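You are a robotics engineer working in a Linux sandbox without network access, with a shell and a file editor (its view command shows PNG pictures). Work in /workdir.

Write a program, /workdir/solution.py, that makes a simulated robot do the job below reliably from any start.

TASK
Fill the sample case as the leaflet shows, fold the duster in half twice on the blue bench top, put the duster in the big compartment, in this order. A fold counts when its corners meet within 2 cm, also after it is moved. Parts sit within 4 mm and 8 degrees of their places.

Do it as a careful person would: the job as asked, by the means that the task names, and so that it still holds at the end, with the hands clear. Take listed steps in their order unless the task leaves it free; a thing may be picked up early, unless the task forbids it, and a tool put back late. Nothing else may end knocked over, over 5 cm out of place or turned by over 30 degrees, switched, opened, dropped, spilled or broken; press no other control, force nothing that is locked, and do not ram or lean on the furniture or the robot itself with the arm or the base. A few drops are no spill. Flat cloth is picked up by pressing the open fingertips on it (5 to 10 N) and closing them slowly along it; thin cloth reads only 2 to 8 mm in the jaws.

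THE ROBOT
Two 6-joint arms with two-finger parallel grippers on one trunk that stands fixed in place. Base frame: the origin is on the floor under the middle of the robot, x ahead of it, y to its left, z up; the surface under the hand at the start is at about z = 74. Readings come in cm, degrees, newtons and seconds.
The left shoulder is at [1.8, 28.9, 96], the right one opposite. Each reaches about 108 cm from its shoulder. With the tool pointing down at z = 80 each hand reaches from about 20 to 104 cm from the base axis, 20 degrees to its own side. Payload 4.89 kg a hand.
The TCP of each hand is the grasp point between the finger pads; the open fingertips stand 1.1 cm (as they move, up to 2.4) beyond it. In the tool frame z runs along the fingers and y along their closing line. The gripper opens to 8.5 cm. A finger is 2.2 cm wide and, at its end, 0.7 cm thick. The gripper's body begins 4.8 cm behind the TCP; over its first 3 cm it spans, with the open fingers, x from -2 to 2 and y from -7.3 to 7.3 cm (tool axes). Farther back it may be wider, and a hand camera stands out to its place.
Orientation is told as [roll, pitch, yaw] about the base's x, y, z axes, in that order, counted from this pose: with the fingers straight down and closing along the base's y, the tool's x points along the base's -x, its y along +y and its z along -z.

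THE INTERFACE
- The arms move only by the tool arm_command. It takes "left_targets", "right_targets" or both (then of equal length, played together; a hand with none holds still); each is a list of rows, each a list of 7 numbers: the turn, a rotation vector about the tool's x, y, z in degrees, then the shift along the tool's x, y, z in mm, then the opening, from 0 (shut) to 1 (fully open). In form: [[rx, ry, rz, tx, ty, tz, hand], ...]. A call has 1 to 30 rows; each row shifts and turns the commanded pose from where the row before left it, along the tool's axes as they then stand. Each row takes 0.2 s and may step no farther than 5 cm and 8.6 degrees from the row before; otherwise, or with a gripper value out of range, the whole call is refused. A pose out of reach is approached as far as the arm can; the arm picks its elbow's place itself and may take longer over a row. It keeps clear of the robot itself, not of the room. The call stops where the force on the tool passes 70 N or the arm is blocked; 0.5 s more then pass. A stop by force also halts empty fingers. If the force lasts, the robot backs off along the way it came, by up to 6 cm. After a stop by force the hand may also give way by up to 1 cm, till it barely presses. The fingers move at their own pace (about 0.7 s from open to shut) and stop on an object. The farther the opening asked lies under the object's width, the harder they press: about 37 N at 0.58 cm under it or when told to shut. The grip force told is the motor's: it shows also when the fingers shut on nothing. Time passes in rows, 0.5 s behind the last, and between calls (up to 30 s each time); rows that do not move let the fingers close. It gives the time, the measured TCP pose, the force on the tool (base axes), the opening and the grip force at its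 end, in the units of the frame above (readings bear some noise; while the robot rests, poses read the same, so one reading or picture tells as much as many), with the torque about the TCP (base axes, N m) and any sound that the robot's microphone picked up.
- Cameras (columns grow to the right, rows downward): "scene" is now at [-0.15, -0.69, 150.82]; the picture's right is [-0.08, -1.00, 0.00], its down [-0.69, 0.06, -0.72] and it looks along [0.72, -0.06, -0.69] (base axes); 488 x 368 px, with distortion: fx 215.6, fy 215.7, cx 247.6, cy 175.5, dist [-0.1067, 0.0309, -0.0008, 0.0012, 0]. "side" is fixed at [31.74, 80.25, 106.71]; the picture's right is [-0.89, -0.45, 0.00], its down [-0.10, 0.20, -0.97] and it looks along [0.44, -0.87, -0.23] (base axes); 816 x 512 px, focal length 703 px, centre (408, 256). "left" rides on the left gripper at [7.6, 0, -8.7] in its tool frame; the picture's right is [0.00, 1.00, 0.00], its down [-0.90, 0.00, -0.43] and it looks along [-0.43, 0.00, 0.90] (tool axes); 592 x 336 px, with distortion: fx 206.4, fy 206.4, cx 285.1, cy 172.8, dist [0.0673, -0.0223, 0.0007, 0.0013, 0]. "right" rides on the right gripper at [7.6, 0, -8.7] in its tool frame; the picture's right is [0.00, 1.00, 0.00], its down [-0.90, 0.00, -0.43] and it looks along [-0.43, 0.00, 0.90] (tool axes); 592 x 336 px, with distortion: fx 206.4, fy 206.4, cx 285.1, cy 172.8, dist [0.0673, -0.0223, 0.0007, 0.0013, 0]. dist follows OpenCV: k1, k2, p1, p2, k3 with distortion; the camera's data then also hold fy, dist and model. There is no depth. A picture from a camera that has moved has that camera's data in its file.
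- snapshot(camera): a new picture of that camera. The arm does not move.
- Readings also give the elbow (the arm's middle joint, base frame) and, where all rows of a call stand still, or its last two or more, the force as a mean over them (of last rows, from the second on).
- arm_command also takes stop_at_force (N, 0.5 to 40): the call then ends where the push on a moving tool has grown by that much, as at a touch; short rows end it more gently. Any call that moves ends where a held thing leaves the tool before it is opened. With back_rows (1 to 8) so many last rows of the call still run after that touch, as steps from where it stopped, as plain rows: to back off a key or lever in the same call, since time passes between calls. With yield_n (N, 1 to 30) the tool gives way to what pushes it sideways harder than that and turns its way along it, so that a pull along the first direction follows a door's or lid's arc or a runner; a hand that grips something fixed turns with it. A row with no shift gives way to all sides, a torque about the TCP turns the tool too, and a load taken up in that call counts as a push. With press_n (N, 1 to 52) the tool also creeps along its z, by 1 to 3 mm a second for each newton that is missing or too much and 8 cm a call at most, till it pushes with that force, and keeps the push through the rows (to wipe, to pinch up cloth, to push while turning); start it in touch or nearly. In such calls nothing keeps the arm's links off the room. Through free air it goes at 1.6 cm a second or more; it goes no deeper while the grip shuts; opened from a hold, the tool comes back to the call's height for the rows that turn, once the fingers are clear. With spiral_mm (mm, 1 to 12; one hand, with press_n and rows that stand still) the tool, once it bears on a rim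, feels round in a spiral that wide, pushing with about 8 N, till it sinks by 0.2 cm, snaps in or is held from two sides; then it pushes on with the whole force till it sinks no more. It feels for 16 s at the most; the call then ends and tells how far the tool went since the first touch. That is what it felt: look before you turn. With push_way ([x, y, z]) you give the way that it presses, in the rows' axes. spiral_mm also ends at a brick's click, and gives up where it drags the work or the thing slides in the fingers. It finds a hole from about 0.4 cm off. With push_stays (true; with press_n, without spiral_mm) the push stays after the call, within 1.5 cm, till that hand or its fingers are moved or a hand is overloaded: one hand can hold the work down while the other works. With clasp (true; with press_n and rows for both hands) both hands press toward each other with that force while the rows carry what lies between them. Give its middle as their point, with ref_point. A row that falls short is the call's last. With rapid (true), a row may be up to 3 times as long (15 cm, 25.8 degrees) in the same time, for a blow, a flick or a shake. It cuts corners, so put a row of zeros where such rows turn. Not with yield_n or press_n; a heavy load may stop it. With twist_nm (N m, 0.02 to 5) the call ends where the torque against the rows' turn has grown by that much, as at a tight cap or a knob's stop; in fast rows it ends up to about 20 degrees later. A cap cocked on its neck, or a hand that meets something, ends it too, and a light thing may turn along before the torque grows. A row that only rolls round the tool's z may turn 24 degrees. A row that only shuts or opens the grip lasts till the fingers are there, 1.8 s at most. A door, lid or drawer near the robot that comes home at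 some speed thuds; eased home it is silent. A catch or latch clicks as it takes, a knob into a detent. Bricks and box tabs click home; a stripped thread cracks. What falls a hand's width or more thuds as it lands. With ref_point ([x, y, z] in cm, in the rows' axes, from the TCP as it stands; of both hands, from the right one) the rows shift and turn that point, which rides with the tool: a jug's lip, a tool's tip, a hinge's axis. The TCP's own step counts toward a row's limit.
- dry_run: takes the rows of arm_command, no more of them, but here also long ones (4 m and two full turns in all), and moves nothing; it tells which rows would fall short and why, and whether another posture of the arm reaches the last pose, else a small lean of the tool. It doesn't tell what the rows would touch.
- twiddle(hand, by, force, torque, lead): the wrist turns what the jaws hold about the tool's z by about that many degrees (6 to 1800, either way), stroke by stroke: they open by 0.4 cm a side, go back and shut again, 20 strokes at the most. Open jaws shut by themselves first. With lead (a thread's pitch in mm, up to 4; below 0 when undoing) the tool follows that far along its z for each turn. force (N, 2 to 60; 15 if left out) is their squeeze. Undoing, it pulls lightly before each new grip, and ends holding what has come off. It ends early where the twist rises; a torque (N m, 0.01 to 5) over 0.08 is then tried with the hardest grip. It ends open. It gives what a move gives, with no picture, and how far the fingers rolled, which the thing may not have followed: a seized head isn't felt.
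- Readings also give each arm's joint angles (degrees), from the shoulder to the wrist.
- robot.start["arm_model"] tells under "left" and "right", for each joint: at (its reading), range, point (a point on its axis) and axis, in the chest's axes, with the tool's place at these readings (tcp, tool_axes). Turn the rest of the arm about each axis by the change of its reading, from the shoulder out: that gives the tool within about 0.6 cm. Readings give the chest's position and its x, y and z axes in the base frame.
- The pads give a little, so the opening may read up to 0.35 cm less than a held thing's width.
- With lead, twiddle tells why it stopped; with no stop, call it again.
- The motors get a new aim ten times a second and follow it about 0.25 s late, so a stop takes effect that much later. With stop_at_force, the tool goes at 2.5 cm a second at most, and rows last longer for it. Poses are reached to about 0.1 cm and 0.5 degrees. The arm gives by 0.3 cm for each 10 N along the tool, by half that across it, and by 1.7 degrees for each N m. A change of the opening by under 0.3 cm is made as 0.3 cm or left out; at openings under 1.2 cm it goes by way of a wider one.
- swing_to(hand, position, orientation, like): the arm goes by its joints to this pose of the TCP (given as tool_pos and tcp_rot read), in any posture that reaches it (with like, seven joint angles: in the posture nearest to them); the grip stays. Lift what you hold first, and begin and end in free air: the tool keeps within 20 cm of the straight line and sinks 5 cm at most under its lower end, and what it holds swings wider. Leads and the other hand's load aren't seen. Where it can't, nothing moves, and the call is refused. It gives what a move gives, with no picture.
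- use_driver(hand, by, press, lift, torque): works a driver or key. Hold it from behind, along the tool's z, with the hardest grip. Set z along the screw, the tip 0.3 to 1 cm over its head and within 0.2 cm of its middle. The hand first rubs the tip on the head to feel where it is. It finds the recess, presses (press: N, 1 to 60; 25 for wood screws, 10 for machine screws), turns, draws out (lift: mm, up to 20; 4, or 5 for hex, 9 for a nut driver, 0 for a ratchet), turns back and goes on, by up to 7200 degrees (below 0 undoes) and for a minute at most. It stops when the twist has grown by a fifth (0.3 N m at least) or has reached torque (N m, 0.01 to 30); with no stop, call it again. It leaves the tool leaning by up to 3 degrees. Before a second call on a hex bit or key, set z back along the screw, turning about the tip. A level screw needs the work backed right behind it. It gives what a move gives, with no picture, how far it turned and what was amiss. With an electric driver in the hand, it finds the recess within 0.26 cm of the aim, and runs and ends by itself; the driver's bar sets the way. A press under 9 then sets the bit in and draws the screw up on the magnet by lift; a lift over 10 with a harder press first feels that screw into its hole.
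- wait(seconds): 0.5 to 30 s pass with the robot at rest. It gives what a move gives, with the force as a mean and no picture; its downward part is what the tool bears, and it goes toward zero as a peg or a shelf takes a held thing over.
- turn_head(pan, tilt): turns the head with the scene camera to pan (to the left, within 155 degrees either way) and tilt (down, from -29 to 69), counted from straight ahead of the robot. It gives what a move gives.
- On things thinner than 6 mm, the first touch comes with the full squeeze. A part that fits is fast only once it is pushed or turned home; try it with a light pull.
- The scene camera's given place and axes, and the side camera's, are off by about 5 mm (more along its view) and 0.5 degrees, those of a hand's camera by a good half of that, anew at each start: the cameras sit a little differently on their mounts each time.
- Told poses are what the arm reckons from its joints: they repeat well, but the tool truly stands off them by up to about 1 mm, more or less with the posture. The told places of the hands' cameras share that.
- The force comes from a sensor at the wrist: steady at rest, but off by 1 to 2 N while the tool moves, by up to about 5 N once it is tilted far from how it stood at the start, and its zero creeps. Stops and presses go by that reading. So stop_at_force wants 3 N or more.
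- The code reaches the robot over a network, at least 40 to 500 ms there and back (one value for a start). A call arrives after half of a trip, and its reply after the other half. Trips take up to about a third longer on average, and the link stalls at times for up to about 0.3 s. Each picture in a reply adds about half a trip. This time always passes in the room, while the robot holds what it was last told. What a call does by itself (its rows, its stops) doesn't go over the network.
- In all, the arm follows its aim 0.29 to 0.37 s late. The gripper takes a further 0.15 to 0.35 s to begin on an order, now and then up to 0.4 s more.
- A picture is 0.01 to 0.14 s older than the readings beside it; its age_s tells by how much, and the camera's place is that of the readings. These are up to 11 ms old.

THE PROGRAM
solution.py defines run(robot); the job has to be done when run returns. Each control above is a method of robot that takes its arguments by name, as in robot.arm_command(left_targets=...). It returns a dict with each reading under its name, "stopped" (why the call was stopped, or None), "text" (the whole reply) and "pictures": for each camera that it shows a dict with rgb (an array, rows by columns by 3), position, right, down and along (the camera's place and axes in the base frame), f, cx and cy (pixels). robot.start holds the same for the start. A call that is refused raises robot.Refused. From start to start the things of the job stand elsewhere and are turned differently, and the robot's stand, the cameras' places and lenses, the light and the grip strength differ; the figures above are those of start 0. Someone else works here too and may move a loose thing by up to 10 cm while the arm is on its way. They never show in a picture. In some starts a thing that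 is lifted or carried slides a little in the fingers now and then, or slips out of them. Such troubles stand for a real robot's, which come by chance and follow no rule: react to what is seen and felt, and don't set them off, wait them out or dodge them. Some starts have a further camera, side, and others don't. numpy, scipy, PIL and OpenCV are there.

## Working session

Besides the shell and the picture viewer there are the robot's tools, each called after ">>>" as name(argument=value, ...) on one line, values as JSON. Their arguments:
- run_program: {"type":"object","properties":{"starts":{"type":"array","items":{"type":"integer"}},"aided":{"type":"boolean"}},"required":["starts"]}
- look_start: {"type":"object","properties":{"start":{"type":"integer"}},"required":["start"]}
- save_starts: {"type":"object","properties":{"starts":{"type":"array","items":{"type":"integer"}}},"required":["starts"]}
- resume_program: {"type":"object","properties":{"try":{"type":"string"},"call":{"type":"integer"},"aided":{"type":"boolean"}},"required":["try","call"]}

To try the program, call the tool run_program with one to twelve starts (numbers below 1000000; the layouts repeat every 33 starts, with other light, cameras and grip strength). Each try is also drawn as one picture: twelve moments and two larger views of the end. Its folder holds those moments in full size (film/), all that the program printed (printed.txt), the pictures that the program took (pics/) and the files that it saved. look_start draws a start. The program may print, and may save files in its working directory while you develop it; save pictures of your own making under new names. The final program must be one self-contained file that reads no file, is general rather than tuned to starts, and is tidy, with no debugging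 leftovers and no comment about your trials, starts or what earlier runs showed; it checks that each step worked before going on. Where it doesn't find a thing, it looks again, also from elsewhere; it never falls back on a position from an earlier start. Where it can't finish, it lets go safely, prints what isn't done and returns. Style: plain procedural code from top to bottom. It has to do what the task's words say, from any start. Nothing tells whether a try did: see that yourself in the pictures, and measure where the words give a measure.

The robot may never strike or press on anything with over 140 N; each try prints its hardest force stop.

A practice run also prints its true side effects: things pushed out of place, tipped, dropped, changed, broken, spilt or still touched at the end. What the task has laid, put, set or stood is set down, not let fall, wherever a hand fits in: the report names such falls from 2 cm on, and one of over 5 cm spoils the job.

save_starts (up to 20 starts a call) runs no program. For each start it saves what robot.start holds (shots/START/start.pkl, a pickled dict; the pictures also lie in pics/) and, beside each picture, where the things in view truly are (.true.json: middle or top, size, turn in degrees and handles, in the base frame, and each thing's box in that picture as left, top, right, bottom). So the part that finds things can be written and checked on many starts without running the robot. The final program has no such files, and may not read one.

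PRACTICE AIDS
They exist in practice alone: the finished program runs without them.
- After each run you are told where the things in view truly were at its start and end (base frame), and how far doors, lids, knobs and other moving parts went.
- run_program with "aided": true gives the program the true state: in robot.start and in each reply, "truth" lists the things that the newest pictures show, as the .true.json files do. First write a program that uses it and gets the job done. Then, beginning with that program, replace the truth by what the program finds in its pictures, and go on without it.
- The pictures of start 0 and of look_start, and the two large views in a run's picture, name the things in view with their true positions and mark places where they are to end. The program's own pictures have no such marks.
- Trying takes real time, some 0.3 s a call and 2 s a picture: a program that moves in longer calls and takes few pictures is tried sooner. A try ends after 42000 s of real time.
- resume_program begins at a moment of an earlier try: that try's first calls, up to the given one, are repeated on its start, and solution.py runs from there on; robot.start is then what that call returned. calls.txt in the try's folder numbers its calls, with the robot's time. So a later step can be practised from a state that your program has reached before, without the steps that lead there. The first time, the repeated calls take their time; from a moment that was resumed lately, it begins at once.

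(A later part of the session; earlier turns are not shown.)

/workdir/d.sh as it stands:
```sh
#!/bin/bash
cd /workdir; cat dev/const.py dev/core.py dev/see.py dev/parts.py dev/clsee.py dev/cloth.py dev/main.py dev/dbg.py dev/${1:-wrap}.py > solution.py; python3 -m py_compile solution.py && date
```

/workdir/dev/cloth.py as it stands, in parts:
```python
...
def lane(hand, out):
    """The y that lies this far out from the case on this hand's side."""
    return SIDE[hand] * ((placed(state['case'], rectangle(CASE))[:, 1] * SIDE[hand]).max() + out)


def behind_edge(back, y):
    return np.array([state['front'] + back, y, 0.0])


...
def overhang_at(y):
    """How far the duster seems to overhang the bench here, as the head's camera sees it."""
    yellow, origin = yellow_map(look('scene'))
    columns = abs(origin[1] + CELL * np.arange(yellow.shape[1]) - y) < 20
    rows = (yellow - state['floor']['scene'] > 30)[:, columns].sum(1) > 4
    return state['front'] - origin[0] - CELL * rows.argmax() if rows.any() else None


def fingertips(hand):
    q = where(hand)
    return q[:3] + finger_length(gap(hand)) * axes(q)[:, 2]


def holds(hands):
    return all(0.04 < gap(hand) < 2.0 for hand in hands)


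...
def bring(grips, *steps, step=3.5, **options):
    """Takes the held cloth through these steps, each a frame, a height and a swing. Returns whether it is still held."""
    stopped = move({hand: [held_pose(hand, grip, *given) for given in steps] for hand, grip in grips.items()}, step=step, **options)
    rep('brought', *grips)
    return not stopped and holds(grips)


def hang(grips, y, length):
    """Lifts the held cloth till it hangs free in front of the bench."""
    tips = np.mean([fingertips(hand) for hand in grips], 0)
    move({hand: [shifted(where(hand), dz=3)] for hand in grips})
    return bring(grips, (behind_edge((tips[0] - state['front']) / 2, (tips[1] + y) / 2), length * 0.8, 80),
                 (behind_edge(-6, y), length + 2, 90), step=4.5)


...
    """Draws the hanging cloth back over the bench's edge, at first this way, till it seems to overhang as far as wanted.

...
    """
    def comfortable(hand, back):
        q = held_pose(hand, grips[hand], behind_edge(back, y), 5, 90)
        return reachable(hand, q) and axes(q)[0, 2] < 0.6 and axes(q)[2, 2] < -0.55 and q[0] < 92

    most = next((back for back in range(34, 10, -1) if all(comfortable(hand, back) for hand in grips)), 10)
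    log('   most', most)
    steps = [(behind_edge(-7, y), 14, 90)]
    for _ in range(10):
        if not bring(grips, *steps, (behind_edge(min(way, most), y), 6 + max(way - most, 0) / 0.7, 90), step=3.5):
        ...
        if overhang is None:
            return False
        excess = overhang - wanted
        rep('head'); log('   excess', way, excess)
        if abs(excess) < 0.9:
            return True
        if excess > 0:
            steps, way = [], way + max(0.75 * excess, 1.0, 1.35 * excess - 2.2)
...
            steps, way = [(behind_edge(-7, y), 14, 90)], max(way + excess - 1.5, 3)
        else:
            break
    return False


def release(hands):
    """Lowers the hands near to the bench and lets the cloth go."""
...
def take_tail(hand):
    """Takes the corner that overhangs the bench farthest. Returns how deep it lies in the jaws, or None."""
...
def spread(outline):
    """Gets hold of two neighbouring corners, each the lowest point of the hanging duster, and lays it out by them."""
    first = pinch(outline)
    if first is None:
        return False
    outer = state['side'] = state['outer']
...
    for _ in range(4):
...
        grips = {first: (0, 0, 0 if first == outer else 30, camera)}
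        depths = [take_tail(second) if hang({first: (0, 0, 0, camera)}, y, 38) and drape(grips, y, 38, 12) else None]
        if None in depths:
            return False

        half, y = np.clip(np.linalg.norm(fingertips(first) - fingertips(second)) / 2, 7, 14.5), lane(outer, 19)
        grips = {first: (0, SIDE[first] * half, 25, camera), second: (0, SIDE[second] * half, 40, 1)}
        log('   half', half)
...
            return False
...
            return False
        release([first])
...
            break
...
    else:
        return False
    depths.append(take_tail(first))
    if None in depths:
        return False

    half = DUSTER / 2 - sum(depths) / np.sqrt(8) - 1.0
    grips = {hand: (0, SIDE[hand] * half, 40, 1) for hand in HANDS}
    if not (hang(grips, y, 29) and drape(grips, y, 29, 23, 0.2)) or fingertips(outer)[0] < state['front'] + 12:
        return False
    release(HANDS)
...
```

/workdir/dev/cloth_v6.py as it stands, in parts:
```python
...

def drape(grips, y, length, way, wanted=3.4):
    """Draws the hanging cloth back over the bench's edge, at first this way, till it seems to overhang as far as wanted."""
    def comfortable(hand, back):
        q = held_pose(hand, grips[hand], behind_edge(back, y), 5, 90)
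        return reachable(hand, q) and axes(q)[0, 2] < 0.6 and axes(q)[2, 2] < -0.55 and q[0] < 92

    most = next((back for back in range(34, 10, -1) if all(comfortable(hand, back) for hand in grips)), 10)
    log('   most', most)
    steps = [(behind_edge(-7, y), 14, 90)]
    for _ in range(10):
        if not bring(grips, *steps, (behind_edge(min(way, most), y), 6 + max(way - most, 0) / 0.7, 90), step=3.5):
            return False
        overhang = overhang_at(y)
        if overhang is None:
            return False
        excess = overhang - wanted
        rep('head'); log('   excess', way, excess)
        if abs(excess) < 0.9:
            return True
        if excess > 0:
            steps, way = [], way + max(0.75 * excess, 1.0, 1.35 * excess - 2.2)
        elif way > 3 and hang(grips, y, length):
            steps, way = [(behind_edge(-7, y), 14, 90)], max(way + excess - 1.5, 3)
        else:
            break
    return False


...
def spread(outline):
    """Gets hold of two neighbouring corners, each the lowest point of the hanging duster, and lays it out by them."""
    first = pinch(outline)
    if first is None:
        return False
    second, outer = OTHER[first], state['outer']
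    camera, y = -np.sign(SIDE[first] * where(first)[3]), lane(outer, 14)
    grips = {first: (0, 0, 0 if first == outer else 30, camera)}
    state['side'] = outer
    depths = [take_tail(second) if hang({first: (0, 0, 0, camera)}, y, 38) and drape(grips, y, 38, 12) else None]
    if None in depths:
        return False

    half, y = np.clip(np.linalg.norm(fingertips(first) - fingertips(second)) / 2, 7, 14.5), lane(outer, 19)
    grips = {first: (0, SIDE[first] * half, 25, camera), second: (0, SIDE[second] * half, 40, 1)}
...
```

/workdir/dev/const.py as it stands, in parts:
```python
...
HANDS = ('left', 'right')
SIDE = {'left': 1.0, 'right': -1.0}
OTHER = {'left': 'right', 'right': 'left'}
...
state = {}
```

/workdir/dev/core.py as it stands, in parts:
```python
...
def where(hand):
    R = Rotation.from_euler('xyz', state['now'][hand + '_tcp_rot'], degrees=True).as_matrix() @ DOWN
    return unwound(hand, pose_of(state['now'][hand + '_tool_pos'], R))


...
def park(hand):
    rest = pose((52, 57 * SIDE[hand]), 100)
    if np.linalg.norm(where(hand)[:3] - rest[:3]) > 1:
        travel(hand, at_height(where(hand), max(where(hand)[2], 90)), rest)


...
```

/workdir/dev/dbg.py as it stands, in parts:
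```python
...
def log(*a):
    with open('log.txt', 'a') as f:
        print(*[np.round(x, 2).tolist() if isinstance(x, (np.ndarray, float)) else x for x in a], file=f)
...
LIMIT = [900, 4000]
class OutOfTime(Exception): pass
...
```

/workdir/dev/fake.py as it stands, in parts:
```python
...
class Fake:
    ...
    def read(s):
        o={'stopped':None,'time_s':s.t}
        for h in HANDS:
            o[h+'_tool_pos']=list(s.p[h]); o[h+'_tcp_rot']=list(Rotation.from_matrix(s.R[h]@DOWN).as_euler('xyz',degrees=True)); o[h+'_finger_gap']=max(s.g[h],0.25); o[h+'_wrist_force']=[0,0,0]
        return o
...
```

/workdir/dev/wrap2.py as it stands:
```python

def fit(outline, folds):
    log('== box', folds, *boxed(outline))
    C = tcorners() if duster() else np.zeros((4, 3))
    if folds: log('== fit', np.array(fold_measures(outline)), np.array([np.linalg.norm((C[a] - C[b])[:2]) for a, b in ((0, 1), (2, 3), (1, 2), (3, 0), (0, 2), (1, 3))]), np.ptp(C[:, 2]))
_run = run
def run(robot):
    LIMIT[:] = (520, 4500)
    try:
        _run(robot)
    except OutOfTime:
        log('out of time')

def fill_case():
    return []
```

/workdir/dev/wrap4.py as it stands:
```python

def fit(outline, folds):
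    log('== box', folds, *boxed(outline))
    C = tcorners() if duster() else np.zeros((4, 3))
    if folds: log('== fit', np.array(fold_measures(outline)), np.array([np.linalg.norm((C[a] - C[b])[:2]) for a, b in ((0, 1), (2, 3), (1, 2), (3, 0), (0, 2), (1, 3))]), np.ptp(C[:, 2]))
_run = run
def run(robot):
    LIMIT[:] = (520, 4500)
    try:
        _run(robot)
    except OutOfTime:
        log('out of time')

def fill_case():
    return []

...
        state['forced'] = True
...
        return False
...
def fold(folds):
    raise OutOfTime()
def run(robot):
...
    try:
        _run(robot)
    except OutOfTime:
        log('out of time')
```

>>> run_program(starts=[165,167,169,171,172,173,174,175,181,182,183,185], aided=true)

```text
start 165: the program ran to its end; ended at 210 s after 88 calls; force stops 0; side effects: none; picture: runs/022_start165/film.png
truly, at the start (base frame, cm): sample case middle [81.7, 0.9, 75.1], turned 165.0 degrees; neon sample middle [98.4, -38.3, 74.8], turned -103.0 degrees; neon sample middle [71.1, -30.1, 74.8], turned -85.0 degrees; neon sample middle [68.4, -22.5, 74.8], turned -107.0 degrees; neon sample middle [67.7, -35.6, 74.8], turned -75.0 degrees; neon sample middle [77.1, -41.9, 74.8], turned 101.0 degrees; neon sample middle [86.5, -34.9, 74.8], turned -86.0 degrees; neon sample middle [81.4, -21.8, 74.8], turned -87.0 degrees; neon sample middle [68.2, -42.1, 74.8], turned 48.0 degrees; remote middle [99.2, -26.6, 74.8], turned 173.0 degrees; battery pack middle [83.9, -28.3, 75.1], turned 105.0 degrees; duster middle [82.5, 32.9, 76.4], its own corners [[78.6, 42.4, 76.4], [83.4, 36.8, 74.1], [91.4, 28.5, 74.5], [81.4, 40.2, 76.4]], 20% lying open; blue bench top top [94.0, 10.0, 74.0], turned -90.0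 degrees; big compartment top [87.2, 5.7, 74.5], turned 165.0 degrees
truly, at the end (base frame, cm): sample case middle [81.7, 0.9, 75.1], turned 165.0 degrees; neon sample middle [98.4, -38.3, 74.8], turned -103.0 degrees; neon sample middle [71.1, -30.1, 74.8], turned -85.0 degrees; neon sample middle [68.4, -22.5, 74.8], turned -107.0 degrees; neon sample middle [67.7, -35.6, 74.8], turned -75.0 degrees; neon sample middle [77.1, -41.9, 74.8], turned 101.0 degrees; neon sample middle [86.5, -34.9, 74.8], turned -86.0 degrees; neon sample middle [81.4, -21.8, 74.8], turned -87.0 degrees; neon sample middle [68.2, -42.1, 74.8], turned 48.0 degrees; remote middle [99.2, -26.6, 74.8], turned 173.0 degrees; battery pack middle [83.9, -28.3, 75.1], turned 105.0 degrees; duster middle [73.7, 41.7, 74.2], its own corners [[88.4, 56.3, 75.1], [88.0, 27.1, 74.1], [58.3, 27.5, 74.1], [61.4, 57.0, 74.1]], 95% lying open; blue bench top top [94.0, 10.0, 74.0], turned -90.0 degrees; big compartment top [87.2, 5.7, 74.5], turned 165.0 degrees

start 167: the program ran to its end; ended at 232 s after 104 calls; force stops 0; side effects: sc cloth is still touched; picture: runs/022_start167/film.png
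truly, at the start (base frame, cm): sample case middle [87.3, -7.3, 75.1], turned 86.0 degrees; neon sample middle [102.3, -33.7, 74.8], turned -157.0 degrees; neon sample middle [91.8, -44.4, 74.8], turned 137.0 degrees; neon sample middle [71.9, -55.5, 74.8], turned 111.0 degrees; neon sample middle [71.1, -45.5, 74.8], turned 117.0 degrees; neon sample middle [91.0, -29.2, 74.8], turned 125.0 degrees; neon sample middle [80.5, -53.0, 74.8], turned 9.0 degrees; neon sample middle [82.9, -40.4, 74.8], turned -3.0 degrees; neon sample middle [68.9, -40.0, 74.8], turned -103.0 degrees; remote middle [87.6, -53.2, 74.8], turned 86.0 degrees; battery pack middle [81.1, -31.3, 75.1], turned -103.0 degrees; duster middle [81.3, 24.0, 75.8], its own corners [[74.3, 30.8, 76.3], [80.1, 27.3, 74.1], [90.6, 23.6, 74.5], [74.4, 30.2, 74.9]], 21% lying open; blue bench top top [99.0, 0.0, 74.0], turned -90.0 degrees; big compartment top [93.0, -11.7, 74.5], turned 86.0 degrees
truly, at the end (base frame, cm): sample case middle [87.3, -7.3, 75.1], turned 86.0 degrees; neon sample middle [102.3, -33.7, 74.8], turned -157.0 degrees; neon sample middle [91.8, -44.4, 74.8], turned 137.0 degrees; neon sample middle [71.9, -55.5, 74.8], turned 111.0 degrees; neon sample middle [71.1, -45.5, 74.8], turned 117.0 degrees; neon sample middle [91.0, -29.2, 74.8], turned 125.0 degrees; neon sample middle [80.5, -53.0, 74.8], turned 9.0 degrees; neon sample middle [82.9, -40.4, 74.8], turned -3.0 degrees; neon sample middle [68.9, -40.0, 74.8], turned -103.0 degrees; remote middle [87.6, -53.2, 74.8], turned 86.0 degrees; battery pack middle [81.1, -31.3, 75.1], turned -103.0 degrees; duster middle [75.8, 22.6, 76.2], its own corners [[87.1, 15.1, 77.6], [58.6, 18.1, 74.2], [84.4, 14.8, 79.6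], [69.5, 21.3, 74.6]], 33% lying open; blue bench top top [99.0, 0.0, 74.0], turned -90.0 degrees; big compartment top [93.0, -11.7, 74.5], turned 86.0 degrees

start 169: the program ran to its end; ended at 190 s after 90 calls; force stops 0; side effects: none; picture: runs/022_start169/film.png
truly, at the start (base frame, cm): sample case middle [79.9, 1.5, 75.1], turned 82.0 degrees; neon sample middle [79.0, -20.0, 74.8], turned -79.0 degrees; neon sample middle [65.3, -30.4, 74.8], turned -87.0 degrees; neon sample middle [72.6, -25.0, 74.8], turned 96.0 degrees; neon sample middle [77.4, -42.8, 74.8], turned -88.0 degrees; neon sample middle [64.5, -39.6, 74.8], turned -57.0 degrees; neon sample middle [73.6, -33.4, 74.8], turned 157.0 degrees; neon sample middle [95.9, -20.1, 74.8], turned 42.0 degrees; neon sample middle [63.5, -23.4, 74.8], turned 179.0 degrees; remote middle [86.8, -33.4, 74.8], turned -107.0 degrees; battery pack middle [103.0, -29.0, 75.1], turned -63.0 degrees; duster middle [77.2, 32.3, 75.7], its own corners [[69.1, 39.5, 75.6], [76.3, 36.0, 74.1], [87.4, 28.3, 74.6], [77.7, 42.0, 74.1]], 27% lying open; blue bench top top [94.0, 10.0, 74.0], turned -90.0 degrees; big compartment top [85.3, -3.3, 74.5], turned 82.0 degrees
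truly, at the end (base frame, cm): sample case middle [79.9, 1.5, 75.1], turned 82.0 degrees; neon sample middle [79.0, -20.0, 74.8], turned -79.0 degrees; neon sample middle [65.3, -30.4, 74.8], turned -87.0 degrees; neon sample middle [72.6, -25.0, 74.8], turned 96.0 degrees; neon sample middle [77.4, -42.8, 74.8], turned -88.0 degrees; neon sample middle [64.5, -39.6, 74.8], turned -57.0 degrees; neon sample middle [73.6, -33.4, 74.8], turned 157.0 degrees; neon sample middle [95.9, -20.1, 74.8], turned 42.0 degrees; neon sample middle [63.5, -23.4, 74.8], turned 179.0 degrees; remote middle [86.8, -33.4, 74.8], turned -107.0 degrees; battery pack middle [103.0, -29.0, 75.1], turned -63.0 degrees; duster middle [73.0, 36.8, 74.2], its own corners [[78.9, 52.0, 74.2], [83.2, 23.5, 74.3], [60.9, 20.7, 74.1], [57.9, 50.1, 74.1]], 85% lying open; blue bench top top [94.0, 10.0, 74.0], turned -90.0 degrees; big compartment top [85.3, -3.3, 74.5], turned 82.0 degrees

start 171: the program ran to its end; ended at 184 s after 84 calls; force stops 0; side effects: none; picture: runs/022_start171/film.png
truly, at the start (base frame, cm): sample case middle [79.7, 0.2, 75.1], turned -98.0 degrees; neon sample middle [70.3, -44.2, 74.8], turned -16.0 degrees; neon sample middle [88.5, -40.1, 74.8], turned -172.0 degrees; neon sample middle [67.4, -20.3, 74.8], turned -95.0 degrees; neon sample middle [74.8, -28.1, 74.8], turned -2.0 degrees; neon sample middle [62.9, -40.2, 74.8], turned -39.0 degrees; neon sample middle [61.9, -27.8, 74.8], turned 156.0 degrees; neon sample middle [88.8, -25.1, 74.8], turned 128.0 degrees; neon sample middle [67.7, -31.2, 74.8], turned 163.0 degrees; remote middle [77.8, -42.4, 74.8], turned -135.0 degrees; battery pack middle [98.5,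 -20.8, 75.1], turned -133.0 degrees; duster middle [84.2, 28.3, 76.4], its own corners [[79.2, 38.2, 75.2], [83.5, 30.0, 74.1], [92.1, 28.2, 74.1], [80.4, 35.7, 76.0]], 20% lying open; blue bench top top [94.0, 10.0, 74.0], turned -90.0 degrees; big compartment top [74.3, 5.0, 74.5], turned -98.0 degrees
truly, at the end (base frame, cm): sample case middle [79.7, 0.2, 75.1], turned -98.0 degrees; neon sample middle [70.3, -44.2, 74.8], turned -16.0 degrees; neon sample middle [88.5, -40.1, 74.8], turned -172.0 degrees; neon sample middle [67.4, -20.3, 74.8], turned -95.0 degrees; neon sample middle [74.8, -28.1, 74.8], turned -2.0 degrees; neon sample middle [62.9, -40.2, 74.8], turned -39.0 degrees; neon sample middle [61.9, -27.8, 74.8], turned 156.0 degrees; neon sample middle [88.8, -25.1, 74.8], turned 128.0 degrees; neon sample middle [67.7, -31.2, 74.8], turned 163.0 degrees; remote middle [77.8, -42.4, 74.8], turned -135.0 degrees; battery pack middle [98.5, -20.8, 75.1], turned -133.0 degrees; duster middle [74.2, 35.5, 74.3], its own corners [[91.0, 24.9, 75.9], [62.5, 19.9, 74.7], [58.1, 49.1, 74.1], [87.9, 49.6, 74.3]], 90% lying open; blue bench top top [94.0, 10.0, 74.0], turned -90.0 degrees; big compartment top [74.3, 5.0, 74.5], turned -98.0 degrees

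start 172: the program ran to its end; ended at 231 s after 116 calls; force stops 0; side effects: sc cloth is still touched; picture: runs/022_start172/film.png
truly, at the start (base frame, cm): sample case middle [80.0, -8.9, 75.1], turned 107.0 degrees; neon sample middle [96.4, -42.1, 74.8], turned -30.0 degrees; neon sample middle [62.4, -32.9, 74.8], turned 162.0 degrees; neon sample middle [88.6, -55.9, 74.8], turned 107.0 degrees; neon sample middle [70.6, -40.1, 74.8], turned -109.0 degrees; neon sample middle [79.6, -45.7, 74.8], turned -98.0 degrees; neon sample middle [89.6, -41.1, 74.8], turned -164.0 degrees; neon sample middle [78.7, -52.9, 74.8], turned 11.0 degrees; neon sample middle [68.1, -55.3, 74.8], turned -171.0 degrees; remote middle [81.8, -35.6, 74.8], turned -4.0 degrees; battery pack middle [69.9, -46.4, 75.1], turned -44.0 degrees; duster middle [81.5, 26.0, 75.7], its own corners [[75.8, 35.0, 76.0], [80.5, 27.7, 74.1], [90.8, 21.4, 74.7], [82.2, 34.7, 74.1]], 24% lying open; blue bench top top [94.0, 0.0, 74.0], turned -90.0 degrees; big compartment top [86.9, -11.0, 74.5], turned 107.0 degrees
truly, at the end (base frame, cm): sample case middle [80.0, -8.9, 75.1], turned 107.0 degrees; neon sample middle [96.4, -42.1, 74.8], turned -30.0 degrees; neon sample middle [62.4, -32.9, 74.8], turned 162.0 degrees; neon sample middle [88.6, -55.9, 74.8], turned 107.0 degrees; neon sample middle [70.6, -40.1, 74.8], turned -109.0 degrees; neon sample middle [79.6, -45.7, 74.8], turned -98.0 degrees; neon sample middle [89.6, -41.1, 74.8], turned -164.0 degrees; neon sample middle [78.7, -52.9, 74.8], turned 11.0 degrees; neon sample middle [68.1, -55.3, 74.8], turned -171.0 degrees; remote middle [81.8, -35.6, 74.8], turned -4.0 degrees; battery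 pack middle [69.9, -46.4, 75.1], turned -44.0 degrees; duster middle [52.1, 30.9, 98.7], its own corners [[44.8, 28.7, 84.1], [52.4, 13.7, 107.5], [54.0, 33.8, 91.2], [56.6, 45.5, 99.9]], 25% lying open; blue bench top top [94.0, 0.0, 74.0], turned -90.0 degrees; big compartment top [86.9, -11.0, 74.5], turned 107.0 degrees

start 173: the program ran to its end; ended at 195 s after 82 calls; force stops 0; side effects: none; picture: runs/022_start173/film.png
truly, at the start (base frame, cm): sample case middle [79.2, -2.4, 75.1], turned 7.0 degrees; neon sample middle [71.1, -49.6, 74.8], turned -83.0 degrees; neon sample middle [67.8, -36.2, 74.8], turned 76.0 degrees; neon sample middle [68.9, -26.3, 74.8], turned -85.0 degrees; neon sample middle [84.6, -30.9, 74.8], turned 6.0 degrees; neon sample middle [72.0, -41.1, 74.8], turned -102.0 degrees; neon sample middle [92.9, -46.0, 74.8], turned -71.0 degrees; neon sample middle [83.0, -42.5, 74.8], turned 57.0 degrees; neon sample middle [77.6, -32.8, 74.8], turned -113.0 degrees; remote middle [92.5, -25.5, 74.8], turned 105.0 degrees; battery pack middle [83.9, -50.3, 75.1], turned 43.0 degrees; duster middle [79.2, 26.8, 75.8], its own corners [[70.8, 33.6, 75.2], [78.2, 31.3, 74.1], [86.0, 28.4, 74.1], [72.0, 32.1, 75.5]], 19% lying open; blue bench top top [94.0, 5.0, 74.0], turned -90.0 degrees; big compartment top [76.0, -8.9, 74.5], turned 7.0 degrees
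truly, at the end (base frame, cm): sample case middle [79.2, -2.4, 75.1], turned 7.0 degrees; neon sample middle [71.1, -49.6, 74.8], turned -83.0 degrees; neon sample middle [67.8, -36.2, 74.8], turned 76.0 degrees; neon sample middle [68.9, -26.3, 74.8], turned -85.0 degrees; neon sample middle [84.6, -30.9, 74.8], turned 6.0 degrees; neon sample middle [72.0, -41.1, 74.8], turned -102.0 degrees; neon sample middle [92.9, -46.0, 74.8], turned -71.0 degrees; neon sample middle [83.0, -42.5, 74.8], turned 57.0 degrees; neon sample middle [77.6, -32.8, 74.8], turned -113.0 degrees; remote middle [92.5, -25.5, 74.8], turned 105.0 degrees; battery pack middle [83.9, -50.3, 75.1], turned 43.0 degrees; duster middle [72.1, 35.5, 74.4], its own corners [[78.8, 20.3, 77.2], [59.6, 21.4, 74.1], [59.0, 51.1, 74.1], [80.7, 45.9, 74.2]], 77% lying open; blue bench top top [94.0, 5.0, 74.0], turned -90.0 degrees; big compartment top [76.0, -8.9, 74.5], turned 7.0 degrees

start 174: the program ran to its end; ended at 167 s after 90 calls; force stops 0; side effects: none; picture: runs/022_start174/film.png
truly, at the start (base frame, cm): sample case middle [82.2, 0.7, 75.1], turned -91.0 degrees; neon sample middle [75.7, -24.8, 74.8], turned 7.0 degrees; neon sample middle [66.3, -45.3, 74.8], turned 176.0 degrees; neon sample middle [75.2, -40.6, 74.8], turned -144.0 degrees; neon sample middle [61.9, -50.4, 74.8], turned 179.0 degrees; neon sample middle [80.1, -49.2, 74.8], turned 79.0 degrees; neon sample middle [65.2, -24.2, 74.8], turned 57.0 degrees; neon sample middle [94.0, -47.8, 74.8], turned 108.0 degrees; neon sample middle [67.5, -32.6, 74.8], turned -106.0 degrees; remote middle [96.4, -31.5, 74.8], turned 67.0 degrees; battery pack middle [88.5, -19.8, 75.1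], turned -175.0 degrees; duster middle [82.9, 25.2, 75.7], its own corners [[76.9, 32.6, 76.3], [81.6, 28.3, 74.1], [95.3, 20.2, 74.1], [80.9, 33.0, 76.2]], 27% lying open; blue bench top top [94.0, 5.0, 74.0], turned -90.0 degrees; big compartment top [76.2, 4.8, 74.5], turned -91.0 degrees
truly, at the end (base frame, cm): sample case middle [82.2, 0.7, 75.1], turned -91.0 degrees; neon sample middle [75.7, -24.8, 74.8], turned 7.0 degrees; neon sample middle [66.3, -45.3, 74.8], turned 176.0 degrees; neon sample middle [75.2, -40.6, 74.8], turned -144.0 degrees; neon sample middle [61.9, -50.4, 74.8], turned 179.0 degrees; neon sample middle [80.1, -49.2, 74.8], turned 79.0 degrees; neon sample middle [65.2, -24.2, 74.8], turned 57.0 degrees; neon sample middle [94.0, -47.8, 74.8], turned 108.0 degrees; neon sample middle [67.5, -32.6, 74.8], turned -106.0 degrees; remote middle [96.4, -31.5, 74.8], turned 67.0 degrees; battery pack middle [88.5, -19.8, 75.1], turned -175.0 degrees; duster middle [72.7, 34.7, 74.2], its own corners [[86.6, 20.7, 74.1], [59.3, 20.4, 74.1], [58.5, 50.1, 74.1], [88.2, 47.0, 74.1]], 91% lying open; blue bench top top [94.0, 5.0, 74.0], turned -90.0 degrees; big compartment top [76.2, 4.8, 74.5], turned -91.0 degrees

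start 175: the program ran to its end; ended at 231 s after 120 calls; force stops 0; side effects: sc cloth is still touched; picture: runs/022_start175/film.png
truly, at the start (base frame, cm): sample case middle [86.1, -5.6, 75.1], turned -87.0 degrees; neon sample middle [81.1, -37.0, 74.8], turned 3.0 degrees; neon sample middle [74.5, -29.3, 74.8], turned 143.0 degrees; neon sample middle [105.0, -43.7, 74.8], turned 102.0 degrees; neon sample middle [80.2, -46.9, 74.8], turned 172.0 degrees; neon sample middle [96.2, -49.7, 74.8], turned -110.0 degrees; neon sample middle [86.3, -38.8, 74.8], turned -169.0 degrees; neon sample middle [86.7, -26.7, 74.8], turned -49.0 degrees; neon sample middle [68.8, -43.1, 74.8], turned -159.0 degrees; remote middle [96.3, -30.4, 74.8], turned -8.0 degrees; battery pack middle [88.8, -55.8, 75.1], turned 116.0 degrees; duster middle [87.9, 20.2, 75.7], its own corners [[81.9, 27.6, 76.3], [86.6, 23.4, 74.1], [100.3, 15.3, 74.1], [85.9, 28.0, 76.2]], 27% lying open; blue bench top top [99.0, 0.0, 74.0], turned -90.0 degrees; big compartment top [80.0, -1.9, 74.5], turned -87.0 degrees
truly, at the end (base frame, cm): sample case middle [86.1, -5.6, 75.1], turned -87.0 degrees; neon sample middle [81.1, -37.0, 74.8], turned 3.0 degrees; neon sample middle [74.5, -29.3, 74.8], turned 143.0 degrees; neon sample middle [105.0, -43.7, 74.8], turned 102.0 degrees; neon sample middle [80.2, -46.9, 74.8], turned 172.0 degrees; neon sample middle [96.2, -49.7, 74.8], turned -110.0 degrees; neon sample middle [86.3, -38.8, 74.8], turned -169.0 degrees; neon sample middle [86.7, -26.7, 74.8], turned -49.0 degrees; neon sample middle [68.8, -43.1, 74.8], turned -159.0 degrees; remote middle [96.3, -30.4, 74.8], turned -8.0 degrees; battery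 pack middle [88.8, -55.8, 75.1], turned 116.0 degrees; duster middle [57.9, 30.4, 100.1], its own corners [[57.1, 14.8, 108.0], [59.0, 26.6, 84.9], [53.1, 48.9, 100.3], [62.9, 29.6, 96.4]], 17% lying open; blue bench top top [99.0, 0.0, 74.0], turned -90.0 degrees; big compartment top [80.0, -1.9, 74.5], turned -87.0 degrees

start 181: the program ran to its end; ended at 174 s after 82 calls; force stops 0; side effects: none; picture: runs/022_start181/film.png
truly, at the start (base frame, cm): sample case middle [82.3, -21.3, 75.1], turned 87.0 degrees; neon sample middle [80.1, -47.1, 74.8], turned -72.0 degrees; neon sample middle [65.8, -50.7, 74.8], turned -97.0 degrees; neon sample middle [95.7, -53.1, 74.8], turned 79.0 degrees; neon sample middle [79.6, -53.6, 74.8], turned -59.0 degrees; neon sample middle [78.7, -60.6, 74.8], turned 93.0 degrees; neon sample middle [96.3, -62.5, 74.8], turned 142.0 degrees; neon sample middle [84.9, -40.9, 74.8], turned -108.0 degrees; neon sample middle [70.6, -42.5, 74.8], turned -71.0 degrees; remote middle [97.2, -44.3, 74.8], turned -87.0 degrees; battery pack middle [65.8, -60.6, 75.1], turned -128.0 degrees; duster middle [79.3, 15.8, 75.9], its own corners [[72.5, 21.6, 76.4], [78.9, 19.2, 74.1], [88.8, 15.8, 74.1], [75.2, 18.8, 77.0]], 20% lying open; blue bench top top [94.0, -10.0, 74.0], turned -90.0 degrees; big compartment top [88.1, -25.6, 74.5], turned 87.0 degrees
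truly, at the end (base frame, cm): sample case middle [82.3, -21.3, 75.1], turned 87.0 degrees; neon sample middle [80.1, -47.1, 74.8], turned -72.0 degrees; neon sample middle [65.8, -50.7, 74.8], turned -97.0 degrees; neon sample middle [95.7, -53.1, 74.8], turned 79.0 degrees; neon sample middle [79.6, -53.6, 74.8], turned -59.0 degrees; neon sample middle [78.7, -60.6, 74.8], turned 93.0 degrees; neon sample middle [96.3, -62.5, 74.8], turned 142.0 degrees; neon sample middle [84.9, -40.9, 74.8], turned -108.0 degrees; neon sample middle [70.6, -42.5, 74.8], turned -71.0 degrees; remote middle [97.2, -44.3, 74.8], turned -87.0 degrees; battery pack middle [65.8, -60.6, 75.1], turned -128.0 degrees; duster middle [73.2, 12.8, 74.4], its own corners [[79.2, -1.7, 74.1], [86.7, 24.5, 74.3], [57.4, 25.7, 74.5], [64.8, -2.9, 74.1]], 75% lying open; blue bench top top [94.0, -10.0, 74.0], turned -90.0 degrees; big compartment top [88.1, -25.6, 74.5], turned 87.0 degrees

start 182: the program ran to its end; ended at 167 s after 86 calls; force stops 0; side effects: none; picture: runs/022_start182/film.png
truly, at the start (base frame, cm): sample case middle [82.2, -0.5, 75.1], turned 93.0 degrees; neon sample middle [92.5, -24.3, 74.8], turned -58.0 degrees; neon sample middle [70.3, -45.9, 74.8], turned -56.0 degrees; neon sample middle [71.4, -27.9, 74.8], turned -47.0 degrees; neon sample middle [78.9, -31.1, 74.8], turned -171.0 degrees; neon sample middle [69.0, -19.3, 74.8], turned -107.0 degrees; neon sample middle [85.9, -46.0, 74.8], turned 88.0 degrees; neon sample middle [80.9, -40.6, 74.8], turned -88.0 degrees; neon sample middle [82.6, -22.3, 74.8], turned 125.0 degrees; remote middle [93.4, -34.2, 74.8], turned -55.0 degrees; battery pack middle [103.0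, -20.1, 75.1], turned -51.0 degrees; duster middle [88.6, 32.0, 75.8], its own corners [[80.0, 37.7, 74.8], [88.0, 36.0, 74.1], [99.7, 33.8, 74.4], [81.5, 37.3, 75.5]], 21% lying open; blue bench top top [99.0, 10.0, 74.0], turned -90.0 degrees; big compartment top [88.4, -4.2, 74.5], turned 93.0 degrees
truly, at the end (base frame, cm): sample case middle [82.2, -0.5, 75.1], turned 93.0 degrees; neon sample middle [92.5, -24.3, 74.8], turned -58.0 degrees; neon sample middle [70.3, -45.9, 74.8], turned -56.0 degrees; neon sample middle [71.4, -27.9, 74.8], turned -47.0 degrees; neon sample middle [78.9, -31.1, 74.8], turned -171.0 degrees; neon sample middle [69.0, -19.3, 74.8], turned -107.0 degrees; neon sample middle [85.9, -46.0, 74.8], turned 88.0 degrees; neon sample middle [80.9, -40.6, 74.8], turned -88.0 degrees; neon sample middle [82.6, -22.3, 74.8], turned 125.0 degrees; remote middle [93.4, -34.2, 74.8], turned -55.0 degrees; battery pack middle [103.0, -20.1, 75.1], turned -51.0 degrees; duster middle [78.0, 33.1, 74.4], its own corners [[92.9, 21.1, 76.8], [66.9, 18.2, 74.1], [63.0, 47.4, 74.1], [87.1, 45.8, 76.2]], 81% lying open; blue bench top top [99.0, 10.0, 74.0], turned -90.0 degrees; big compartment top [88.4, -4.2, 74.5], turned 93.0 degrees

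start 183: the program ran to its end; ended at 195 s after 102 calls; force stops 0; side effects: none; picture: runs/022_start183/film.png
truly, at the start (base frame, cm): sample case middle [80.9, -7.4, 75.1], turned -93.0 degrees; neon sample middle [80.9, -34.5, 74.8], turned -97.0 degrees; neon sample middle [69.0, -33.2, 74.8], turned 55.0 degrees; neon sample middle [65.9, -27.6, 74.8], turned -93.0 degrees; neon sample middle [78.3, -31.0, 74.8], turned 94.0 degrees; neon sample middle [73.8, -46.3, 74.8], turned -62.0 degrees; neon sample middle [73.6, -40.3, 74.8], turned -81.0 degrees; neon sample middle [83.5, -38.9, 74.8], turned 90.0 degrees; neon sample middle [63.9, -40.5, 74.8], turned 68.0 degrees; remote middle [104.7, -37.0, 74.8], turned -145.0 degrees; battery pack middle [88.7, -31.2, 75.1], turned -161.0 degrees; duster middle [81.7, 28.1, 76.2], its own corners [[76.3, 36.5, 76.5], [82.5, 32.1, 74.1], [92.0, 23.4, 74.1], [79.5, 34.5, 77.9]], 21% lying open; blue bench top top [94.0, 5.0, 74.0], turned -90.0 degrees; big compartment top [75.1, -3.1, 74.5], turned -93.0 degrees
truly, at the end (base frame, cm): sample case middle [80.9, -7.4, 75.1], turned -93.0 degrees; neon sample middle [80.9, -34.5, 74.8], turned -97.0 degrees; neon sample middle [69.0, -33.2, 74.8], turned 55.0 degrees; neon sample middle [65.9, -27.6, 74.8], turned -93.0 degrees; neon sample middle [78.3, -31.0, 74.8], turned 94.0 degrees; neon sample middle [73.8, -46.3, 74.8], turned -62.0 degrees; neon sample middle [73.6, -40.3, 74.8], turned -81.0 degrees; neon sample middle [83.5, -38.9, 74.8], turned 90.0 degrees; neon sample middle [63.9, -40.5, 74.8], turned 68.0 degrees; remote middle [104.7, -37.0, 74.8], turned -145.0 degrees; battery pack middle [88.7, -31.2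, 75.1], turned -161.0 degrees; duster middle [73.1, 27.3, 74.1], its own corners [[87.9, 12.4, 74.1], [88.0, 41.7, 74.1], [58.5, 42.4, 74.4], [58.5, 12.7, 74.1]], 100% lying open; blue bench top top [94.0, 5.0, 74.0], turned -90.0 degrees; big compartment top [75.1, -3.1, 74.5], turned -93.0 degrees

start 185: the program ran to its end; ended at 185 s after 92 calls; force stops 0; side effects: none; picture: runs/022_start185/film.png
truly, at the start (base frame, cm): sample case middle [80.4, -28.9, 75.1], turned -89.0 degrees; neon sample middle [88.8, -74.4, 74.8], turned -93.0 degrees; neon sample middle [66.8, -76.5, 74.8], turned -91.0 degrees; neon sample middle [77.1, -62.2, 74.8], turned 44.0 degrees; neon sample middle [68.5, -63.1, 74.8], turned 54.0 degrees; neon sample middle [66.8, -47.3, 74.8], turned -72.0 degrees; neon sample middle [85.5, -66.6, 74.8], turned 23.0 degrees; neon sample middle [76.7, -54.7, 74.8], turned -86.0 degrees; neon sample middle [62.2, -61.8, 74.8], turned 1.0 degrees; remote middle [95.6, -52.9, 74.8], turned -114.0 degrees; battery pack middle [99.1, -61.4, 75.1], turned 155.0 degrees; duster middle [76.4, 4.2, 75.7], its own corners [[69.4, 11.2, 75.6], [75.1, 6.9, 74.1], [87.8, 3.4, 74.6], [71.8, 8.8, 76.1]], 21% lying open; blue bench top top [94.0, -20.0, 74.0], turned -90.0 degrees; big compartment top [74.3, -25.1, 74.5], turned -89.0 degrees
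truly, at the end (base frame, cm): sample case middle [80.4, -28.9, 75.1], turned -89.0 degrees; neon sample middle [88.8, -74.4, 74.8], turned -93.0 degrees; neon sample middle [66.8, -76.5, 74.8], turned -91.0 degrees; neon sample middle [77.1, -62.2, 74.8], turned 44.0 degrees; neon sample middle [68.5, -63.1, 74.8], turned 54.0 degrees; neon sample middle [66.8, -47.3, 74.8], turned -72.0 degrees; neon sample middle [85.5, -66.6, 74.8], turned 23.0 degrees; neon sample middle [76.7, -54.7, 74.8], turned -86.0 degrees; neon sample middle [62.2, -61.8, 74.8], turned 1.0 degrees; remote middle [95.6, -52.9, 74.8], turned -114.0 degrees; battery pack middle [99.1, -61.4, 75.1], turned 155.0 degrees; duster middle [71.7, 4.6, 74.2], its own corners [[76.2, -9.8, 74.3], [58.8, -10.3, 74.1], [58.0, 19.2, 74.1], [76.8, 19.1, 74.9]], 80% lying open; blue bench top top [94.0, -20.0, 74.0], turned -90.0 degrees; big compartment top [74.3, -25.1, 74.5], turned -89.0 degrees
```

```bash
cd /workdir; cat > dev/t40.py <<'EOF'
import sys,glob,re
for f in sorted(glob.glob('runs/%s_start*/log.txt'%sys.argv[1])):
    out=f.split('/')[1]
    for l in open(f):
        w=l.split()
        if l.startswith('== before'): out+='\n    %s: '%w[2]
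        if re.match('== (before|after)',l): out+=re.findall(r'\[.*?\]',l)[0].replace('.0','').replace(',','').ljust(16)
        if w[0]=='excess': out+=' e%.0f'%float(w[-1])
        if w[0]=='stopped:': out+=' STOP '+' '.join(w[4:14])
        if l.startswith('== spread'): out+=' => '+w[3]
        if l.startswith('== box'): out+=' '+re.findall(r'\[.*?\]',l)[1]+w[-1]
    print(out)
EOF
python3 dev/t40.py 022; grep -h "^== \(before\|just\|after\)" runs/022_start165/log.txt | head
```

```text
022_start165 [17.72, 15.7]0.67
    1: [11 13 16 17]   [10 13 18 18]   [11 13 18 18]    e2 e1 e-0
    2: [-2 10 15 16]   [-2 10 15 17]   [-2 10 14 17]    e-2 e2 e1
    2: [-3 -2 24 28]   [-3 -2 24 28]   [-3 -2 24 28]    e3 e-0 => True [29.66, 29.34]0.92
022_start167 [19.74, 11.82]0.73
    1: [6 18 18 24]    [6 18 18 24]    [6 18 18 25]     e5 e2 e1 e0
    2: [-2 7 18 18]    [-2 7 18 18]    [-2 8 18 18]     e0
    2: [-3 -3 -2 26]   [-3 -3 -2 26]   [-3 -3 -2 26]    e-2 e3 e-1 => True [28.94, 26.91]0.51
    1: [-1 -1 16 27]   [-1 0 16 27]    [-0 1 16 27]     e6 e4
022_start169 [19.57, 13.95]0.82
    1: [-0 15 28 33]   [-0 16 28 33]   [-0 17 27 34]    e12 e2 e1
    2: [-2 1 14 21]    [-2 1 15 21]    [-2 1 15 21]     e2 e2 e2 e1 e0
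    2: [-2 -2 25 28]   [-2 -2 25 28]   [-2 -2 25 28]    e3 e-0 => True [29.73, 25.48]0.95
022_start171 [20.96, 11.61]0.71
    1: [8 15 21 26]    [7 17 21 27]    [7 16 21 26]     e6 e3 e-0
    2: [-3 2 2 20]     [-3 2 3 20]     [-3 2 3 20]      e1 e1
    2: [-3 -2 26 28]   [-3 -2 26 28]   [-3 -2 26 28]    e4 e-0 => True [30.08, 29.44]0.87
022_start172 [18.85, 15.02]0.73
    1: [7 13 16 18]    [7 14 18 20]    [7 13 18 19]     e1 e0
    2: [-3 9 14 18]    [-3 10 14 18]   [-3 10 14 18]    e-3 e3 e1
    2: [-3 -2 23 24]   [-3 -2 23 23]   [-3 -2 23 23]    e0 => True [30.09, 24.91]0.82
    1: [4 15 28 32]    [4 16 28 33]    [4 15 28 32]     e10 e3 e2 e1 e1
    2: [-2 5 13 22]    [-2 5 14 21]    [-2 5 14 21]    
022_start173 [20.0, 11.64]0.69
    1: [8 14 23 26]    [8 14 22 25]    [8 14 23 25]     e6 e2 e2 e1
    2: [-3 5 12 21]    [-3 6 12 21]    [-3 6 12 21]     e0
    2: [-3 1 25 26]    [-3 1 25 26]    [-3 1 25 26]     e-1 => True [30.71, 25.32]0.86
022_start174 [20.77, 14.53]0.72
    1: [3 19 24 32]    [3 19 24 32]    [3 19 24 32]     e9 e2 e3 e2 e1 e-1
    2: [-2 6 10 20]    [-2 5 11 20]    [-2 5 11 20]     e2 e1
    2: [-3 -2 26 26]   [-3 -2 26 27]   [-3 -2 26 27]    e2 e0 => True [29.43, 29.33]0.89
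022_start175 [20.8, 14.57]0.72
    1: [9 9 15 16]     [9 9 15 16]     [9 9 15 16]      e-2 e2 e0
    2: [-3 -1 1 3]     [-3 -1 2 3]     [-3 -2 3 10]     e-6 e2 e1
    2: [-2 -1 -0 23]   [-2 -1 -0 23]   [-3 -1 -0 24]    e-3 e3 e-0 => True [25.02, 24.6]0.63
    1: [1 19 25 33]    [4 19 26 33]    [4 19 26 33]     e11 e3 e1
    2: [-3 1 9 19]     [-3 5 8 20]     
022_start181 [17.92, 12.93]0.74
    1: [8 11 27 29]    [8 12 27 28]    [9 11 27 27]     e8 e2 e3 e1
    2: [-2 7 12 19]    [-2 7 12 21]    [-2 7 12 21]     e2 e1
    2: [-3 -2 22 26]   [-3 -2 22 26]   [-3 -2 21 26]    e0 => True [29.05, 28.84]0.76
022_start182 [20.23, 12.29]0.7
    1: [8 13 23 27]    [8 13 23 27]    [8 13 23 27]     e8 e2 e-0
    2: [-3 -1 14 21]   [-3 -1 14 21]   [-3 0 14 21]     e1 e1 e-0
    2: [-2 -2 26 27]   [-3 -2 26 27]   [-3 -2 26 27]    e3 e0 => True [29.58, 29.06]0.8
022_start183 [16.86, 14.61]0.75 => False [22.19, 11.88]0.69
    1: [2 17 27 33]    [2 17 27 34]    [2 17 27 34]     e10 e3 e3 e2 e0
    2: [-2 1 15 22]    [-2 1 15 22]    [-2 1 15 22]     e2 e3 e2 e0
    2: [-2 -2 27 28]   [-2 -2 27 28]   [-2 -2 27 28]    e3 e-0 => True [29.82, 29.52]0.97
022_start185 [19.83, 12.25]0.7
    1: [10 11 12 16]   [10 11 13 16]   [11 11 12 16]    e-1 e2 e1
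    2: [-3 -1 4 15]    [-3 -2 5 15]    [-3 -1 6 15]     e-5 e3 e1
    2: [-3 -2 24 25]   [-3 -2 24 26]   [-3 -2 24 26]    e-1 e2 e0 => True [29.86, 23.92]0.96
== before 1 [11.0, 13.0, 16.0, 17.0] 82.4 [0.27]
== just4 1 [10.0, 13.0, 17.0, 18.0] 86.1 [0.27]
== after4 1 [10.0, 13.0, 18.0, 18.0] 88.1 [0.27]
== just9 1 [10.0, 13.0, 17.0, 18.0] 91.8 [0.27]
== after9 1 [11.0, 13.0, 18.0, 18.0] 93.7 [0.27]
== before 2 [-2.0, 10.0, 15.0, 16.0] 121.2 [0.27, 0.15]
== just4 2 [-2.0, 10.0, 15.0, 16.0] 124.9 [0.27, 0.15]
== after4 2 [-2.0, 10.0, 15.0, 17.0] 126.8 [0.27, 0.15]
== just9 2 [-2.0, 10.0, 15.0, 16.0] 130.4 [0.27, 0.15]
== after9 2 [-2.0, 10.0, 14.0, 17.0] 132.4 [0.27, 0.15]
```

```bash
cd /workdir && python3 - <<'EOF'
p='dev/cloth.py'; s=open(p).read()
s=s.replace('''def drape(grips, y, length, way, wanted=3.4):
    """Draws the hanging cloth back over the bench's edge, at first this way, till it seems to overhang as far as wanted."""
''','''def drape(grips, y, length, way, wanted=3.4, least=-np.inf):
    """Draws the hanging cloth back over the bench's edge, at first this way, till it seems to overhang as far as wanted.

    Gives up if that would take less than the least way.
    """
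''')
s=s.replace("        elif way > 3 and hang(grips, y, length):","        elif way > 3 and way + excess > least and hang(grips, y, length):")
old=s[s.index("    second, outer = OTHER[first], state['outer']\n"):s.index("    release([first])\n    depths.append")]
new='''    outer = state['side'] = state['outer']
    camera = -np.sign(SIDE[first] * where(first)[3])
    for _ in range(4):
        second, y = OTHER[first], lane(outer, 14)
        park(second)
        grips = {first: (0, 0, 0 if first == outer else 30, camera)}
        depths = [take_tail(second) if hang({first: (0, 0, 0, camera)}, y, 38) and drape(grips, y, 38, 12) else None]
        if None in depths:
            return False

        half, y = np.clip(np.linalg.norm(fingertips(first) - fingertips(second)) / 2, 7, 14.5), lane(outer, 19)
        grips = {first: (0, SIDE[first] * half, 25, camera), second: (0, SIDE[second] * half, 40, 1)}
        log('   half', half)
        if not hang(grips, y, 29):
            return False
        unfurled = drape(grips, y, 29, 12, least=7.0)
        if not holds(HANDS):
            return False
        release([first])
        if unfurled:
            break
        # It hangs short, so it is still rolled up: hang it anew by the corner that is held already.
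        first, camera = second, 1
        log('== swap')
    else:
        return False
'''
s=s.replace(old+"    release([first])\n",new); open(p,'w').write(s)
s=open('dev/wrap2.py').read()+'''
_drape = drape
def drape(grips, y, length, way, wanted=3.4, least=-np.inf):
    if least > 0 and not state.get('forced'):
        state['forced'] = True
        bring(grips, (behind_edge(-7, y), 14, 90), (behind_edge(12, y), 6, 90))
        log('   excess', 12, overhang_at(y) - wanted)
        return False
    return _drape(grips, y, length, way, wanted, least)
def fold(folds):
    raise OutOfTime()
def run(robot):
    LIMIT[:] = (300, 3000)
    try:
        _run(robot)
    except OutOfTime:
        log('out of time')
'''
open('dev/wrap4.py','w').write(s)
EOF
sed -n '/^def spread/,/^# ---/p' dev/cloth.py; ./d.sh wrap4; python3 chk.py
```

```text
def spread(outline):
    """Gets hold of two neighbouring corners, each the lowest point of the hanging duster, and lays it out by them."""
    first = pinch(outline)
    if first is None:
        return False
    outer = state['side'] = state['outer']
    camera = -np.sign(SIDE[first] * where(first)[3])
    for _ in range(4):
        second, y = OTHER[first], lane(outer, 14)
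        park(second)
        grips = {first: (0, 0, 0 if first == outer else 30, camera)}
        depths = [take_tail(second) if hang({first: (0, 0, 0, camera)}, y, 38) and drape(grips, y, 38, 12) else None]
        if None in depths:
            return False

        half, y = np.clip(np.linalg.norm(fingertips(first) - fingertips(second)) / 2, 7, 14.5), lane(outer, 19)
        grips = {first: (0, SIDE[first] * half, 25, camera), second: (0, SIDE[second] * half, 40, 1)}
        log('   half', half)
        if not hang(grips, y, 29):
            return False
        unfurled = drape(grips, y, 29, 12, least=7.0)
        if not holds(HANDS):
            return False
        release([first])
        if unfurled:
            break
        # It hangs short, so it is still rolled up: hang it anew by the corner that is held already.
        first, camera = second, 1
        log('== swap')
    else:
        return False
    depths.append(take_tail(first))
    if None in depths:
        return False

    half = DUSTER / 2 - sum(depths) / np.sqrt(8) - 1.0
    grips = {hand: (0, SIDE[hand] * half, 40, 1) for hand in HANDS}
    if not (hang(grips, y, 29) and drape(grips, y, 29, 23, 0.2)) or fingertips(outer)[0] < state['front'] + 12:
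        return False
    release(HANDS)
    return True


# ---------------------------------------------------------------- folding and stowing the duster
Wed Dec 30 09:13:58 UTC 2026
undefined set()
unused in fold {'folds'}
unused {'init'}
longest line 319 lines 1693
```

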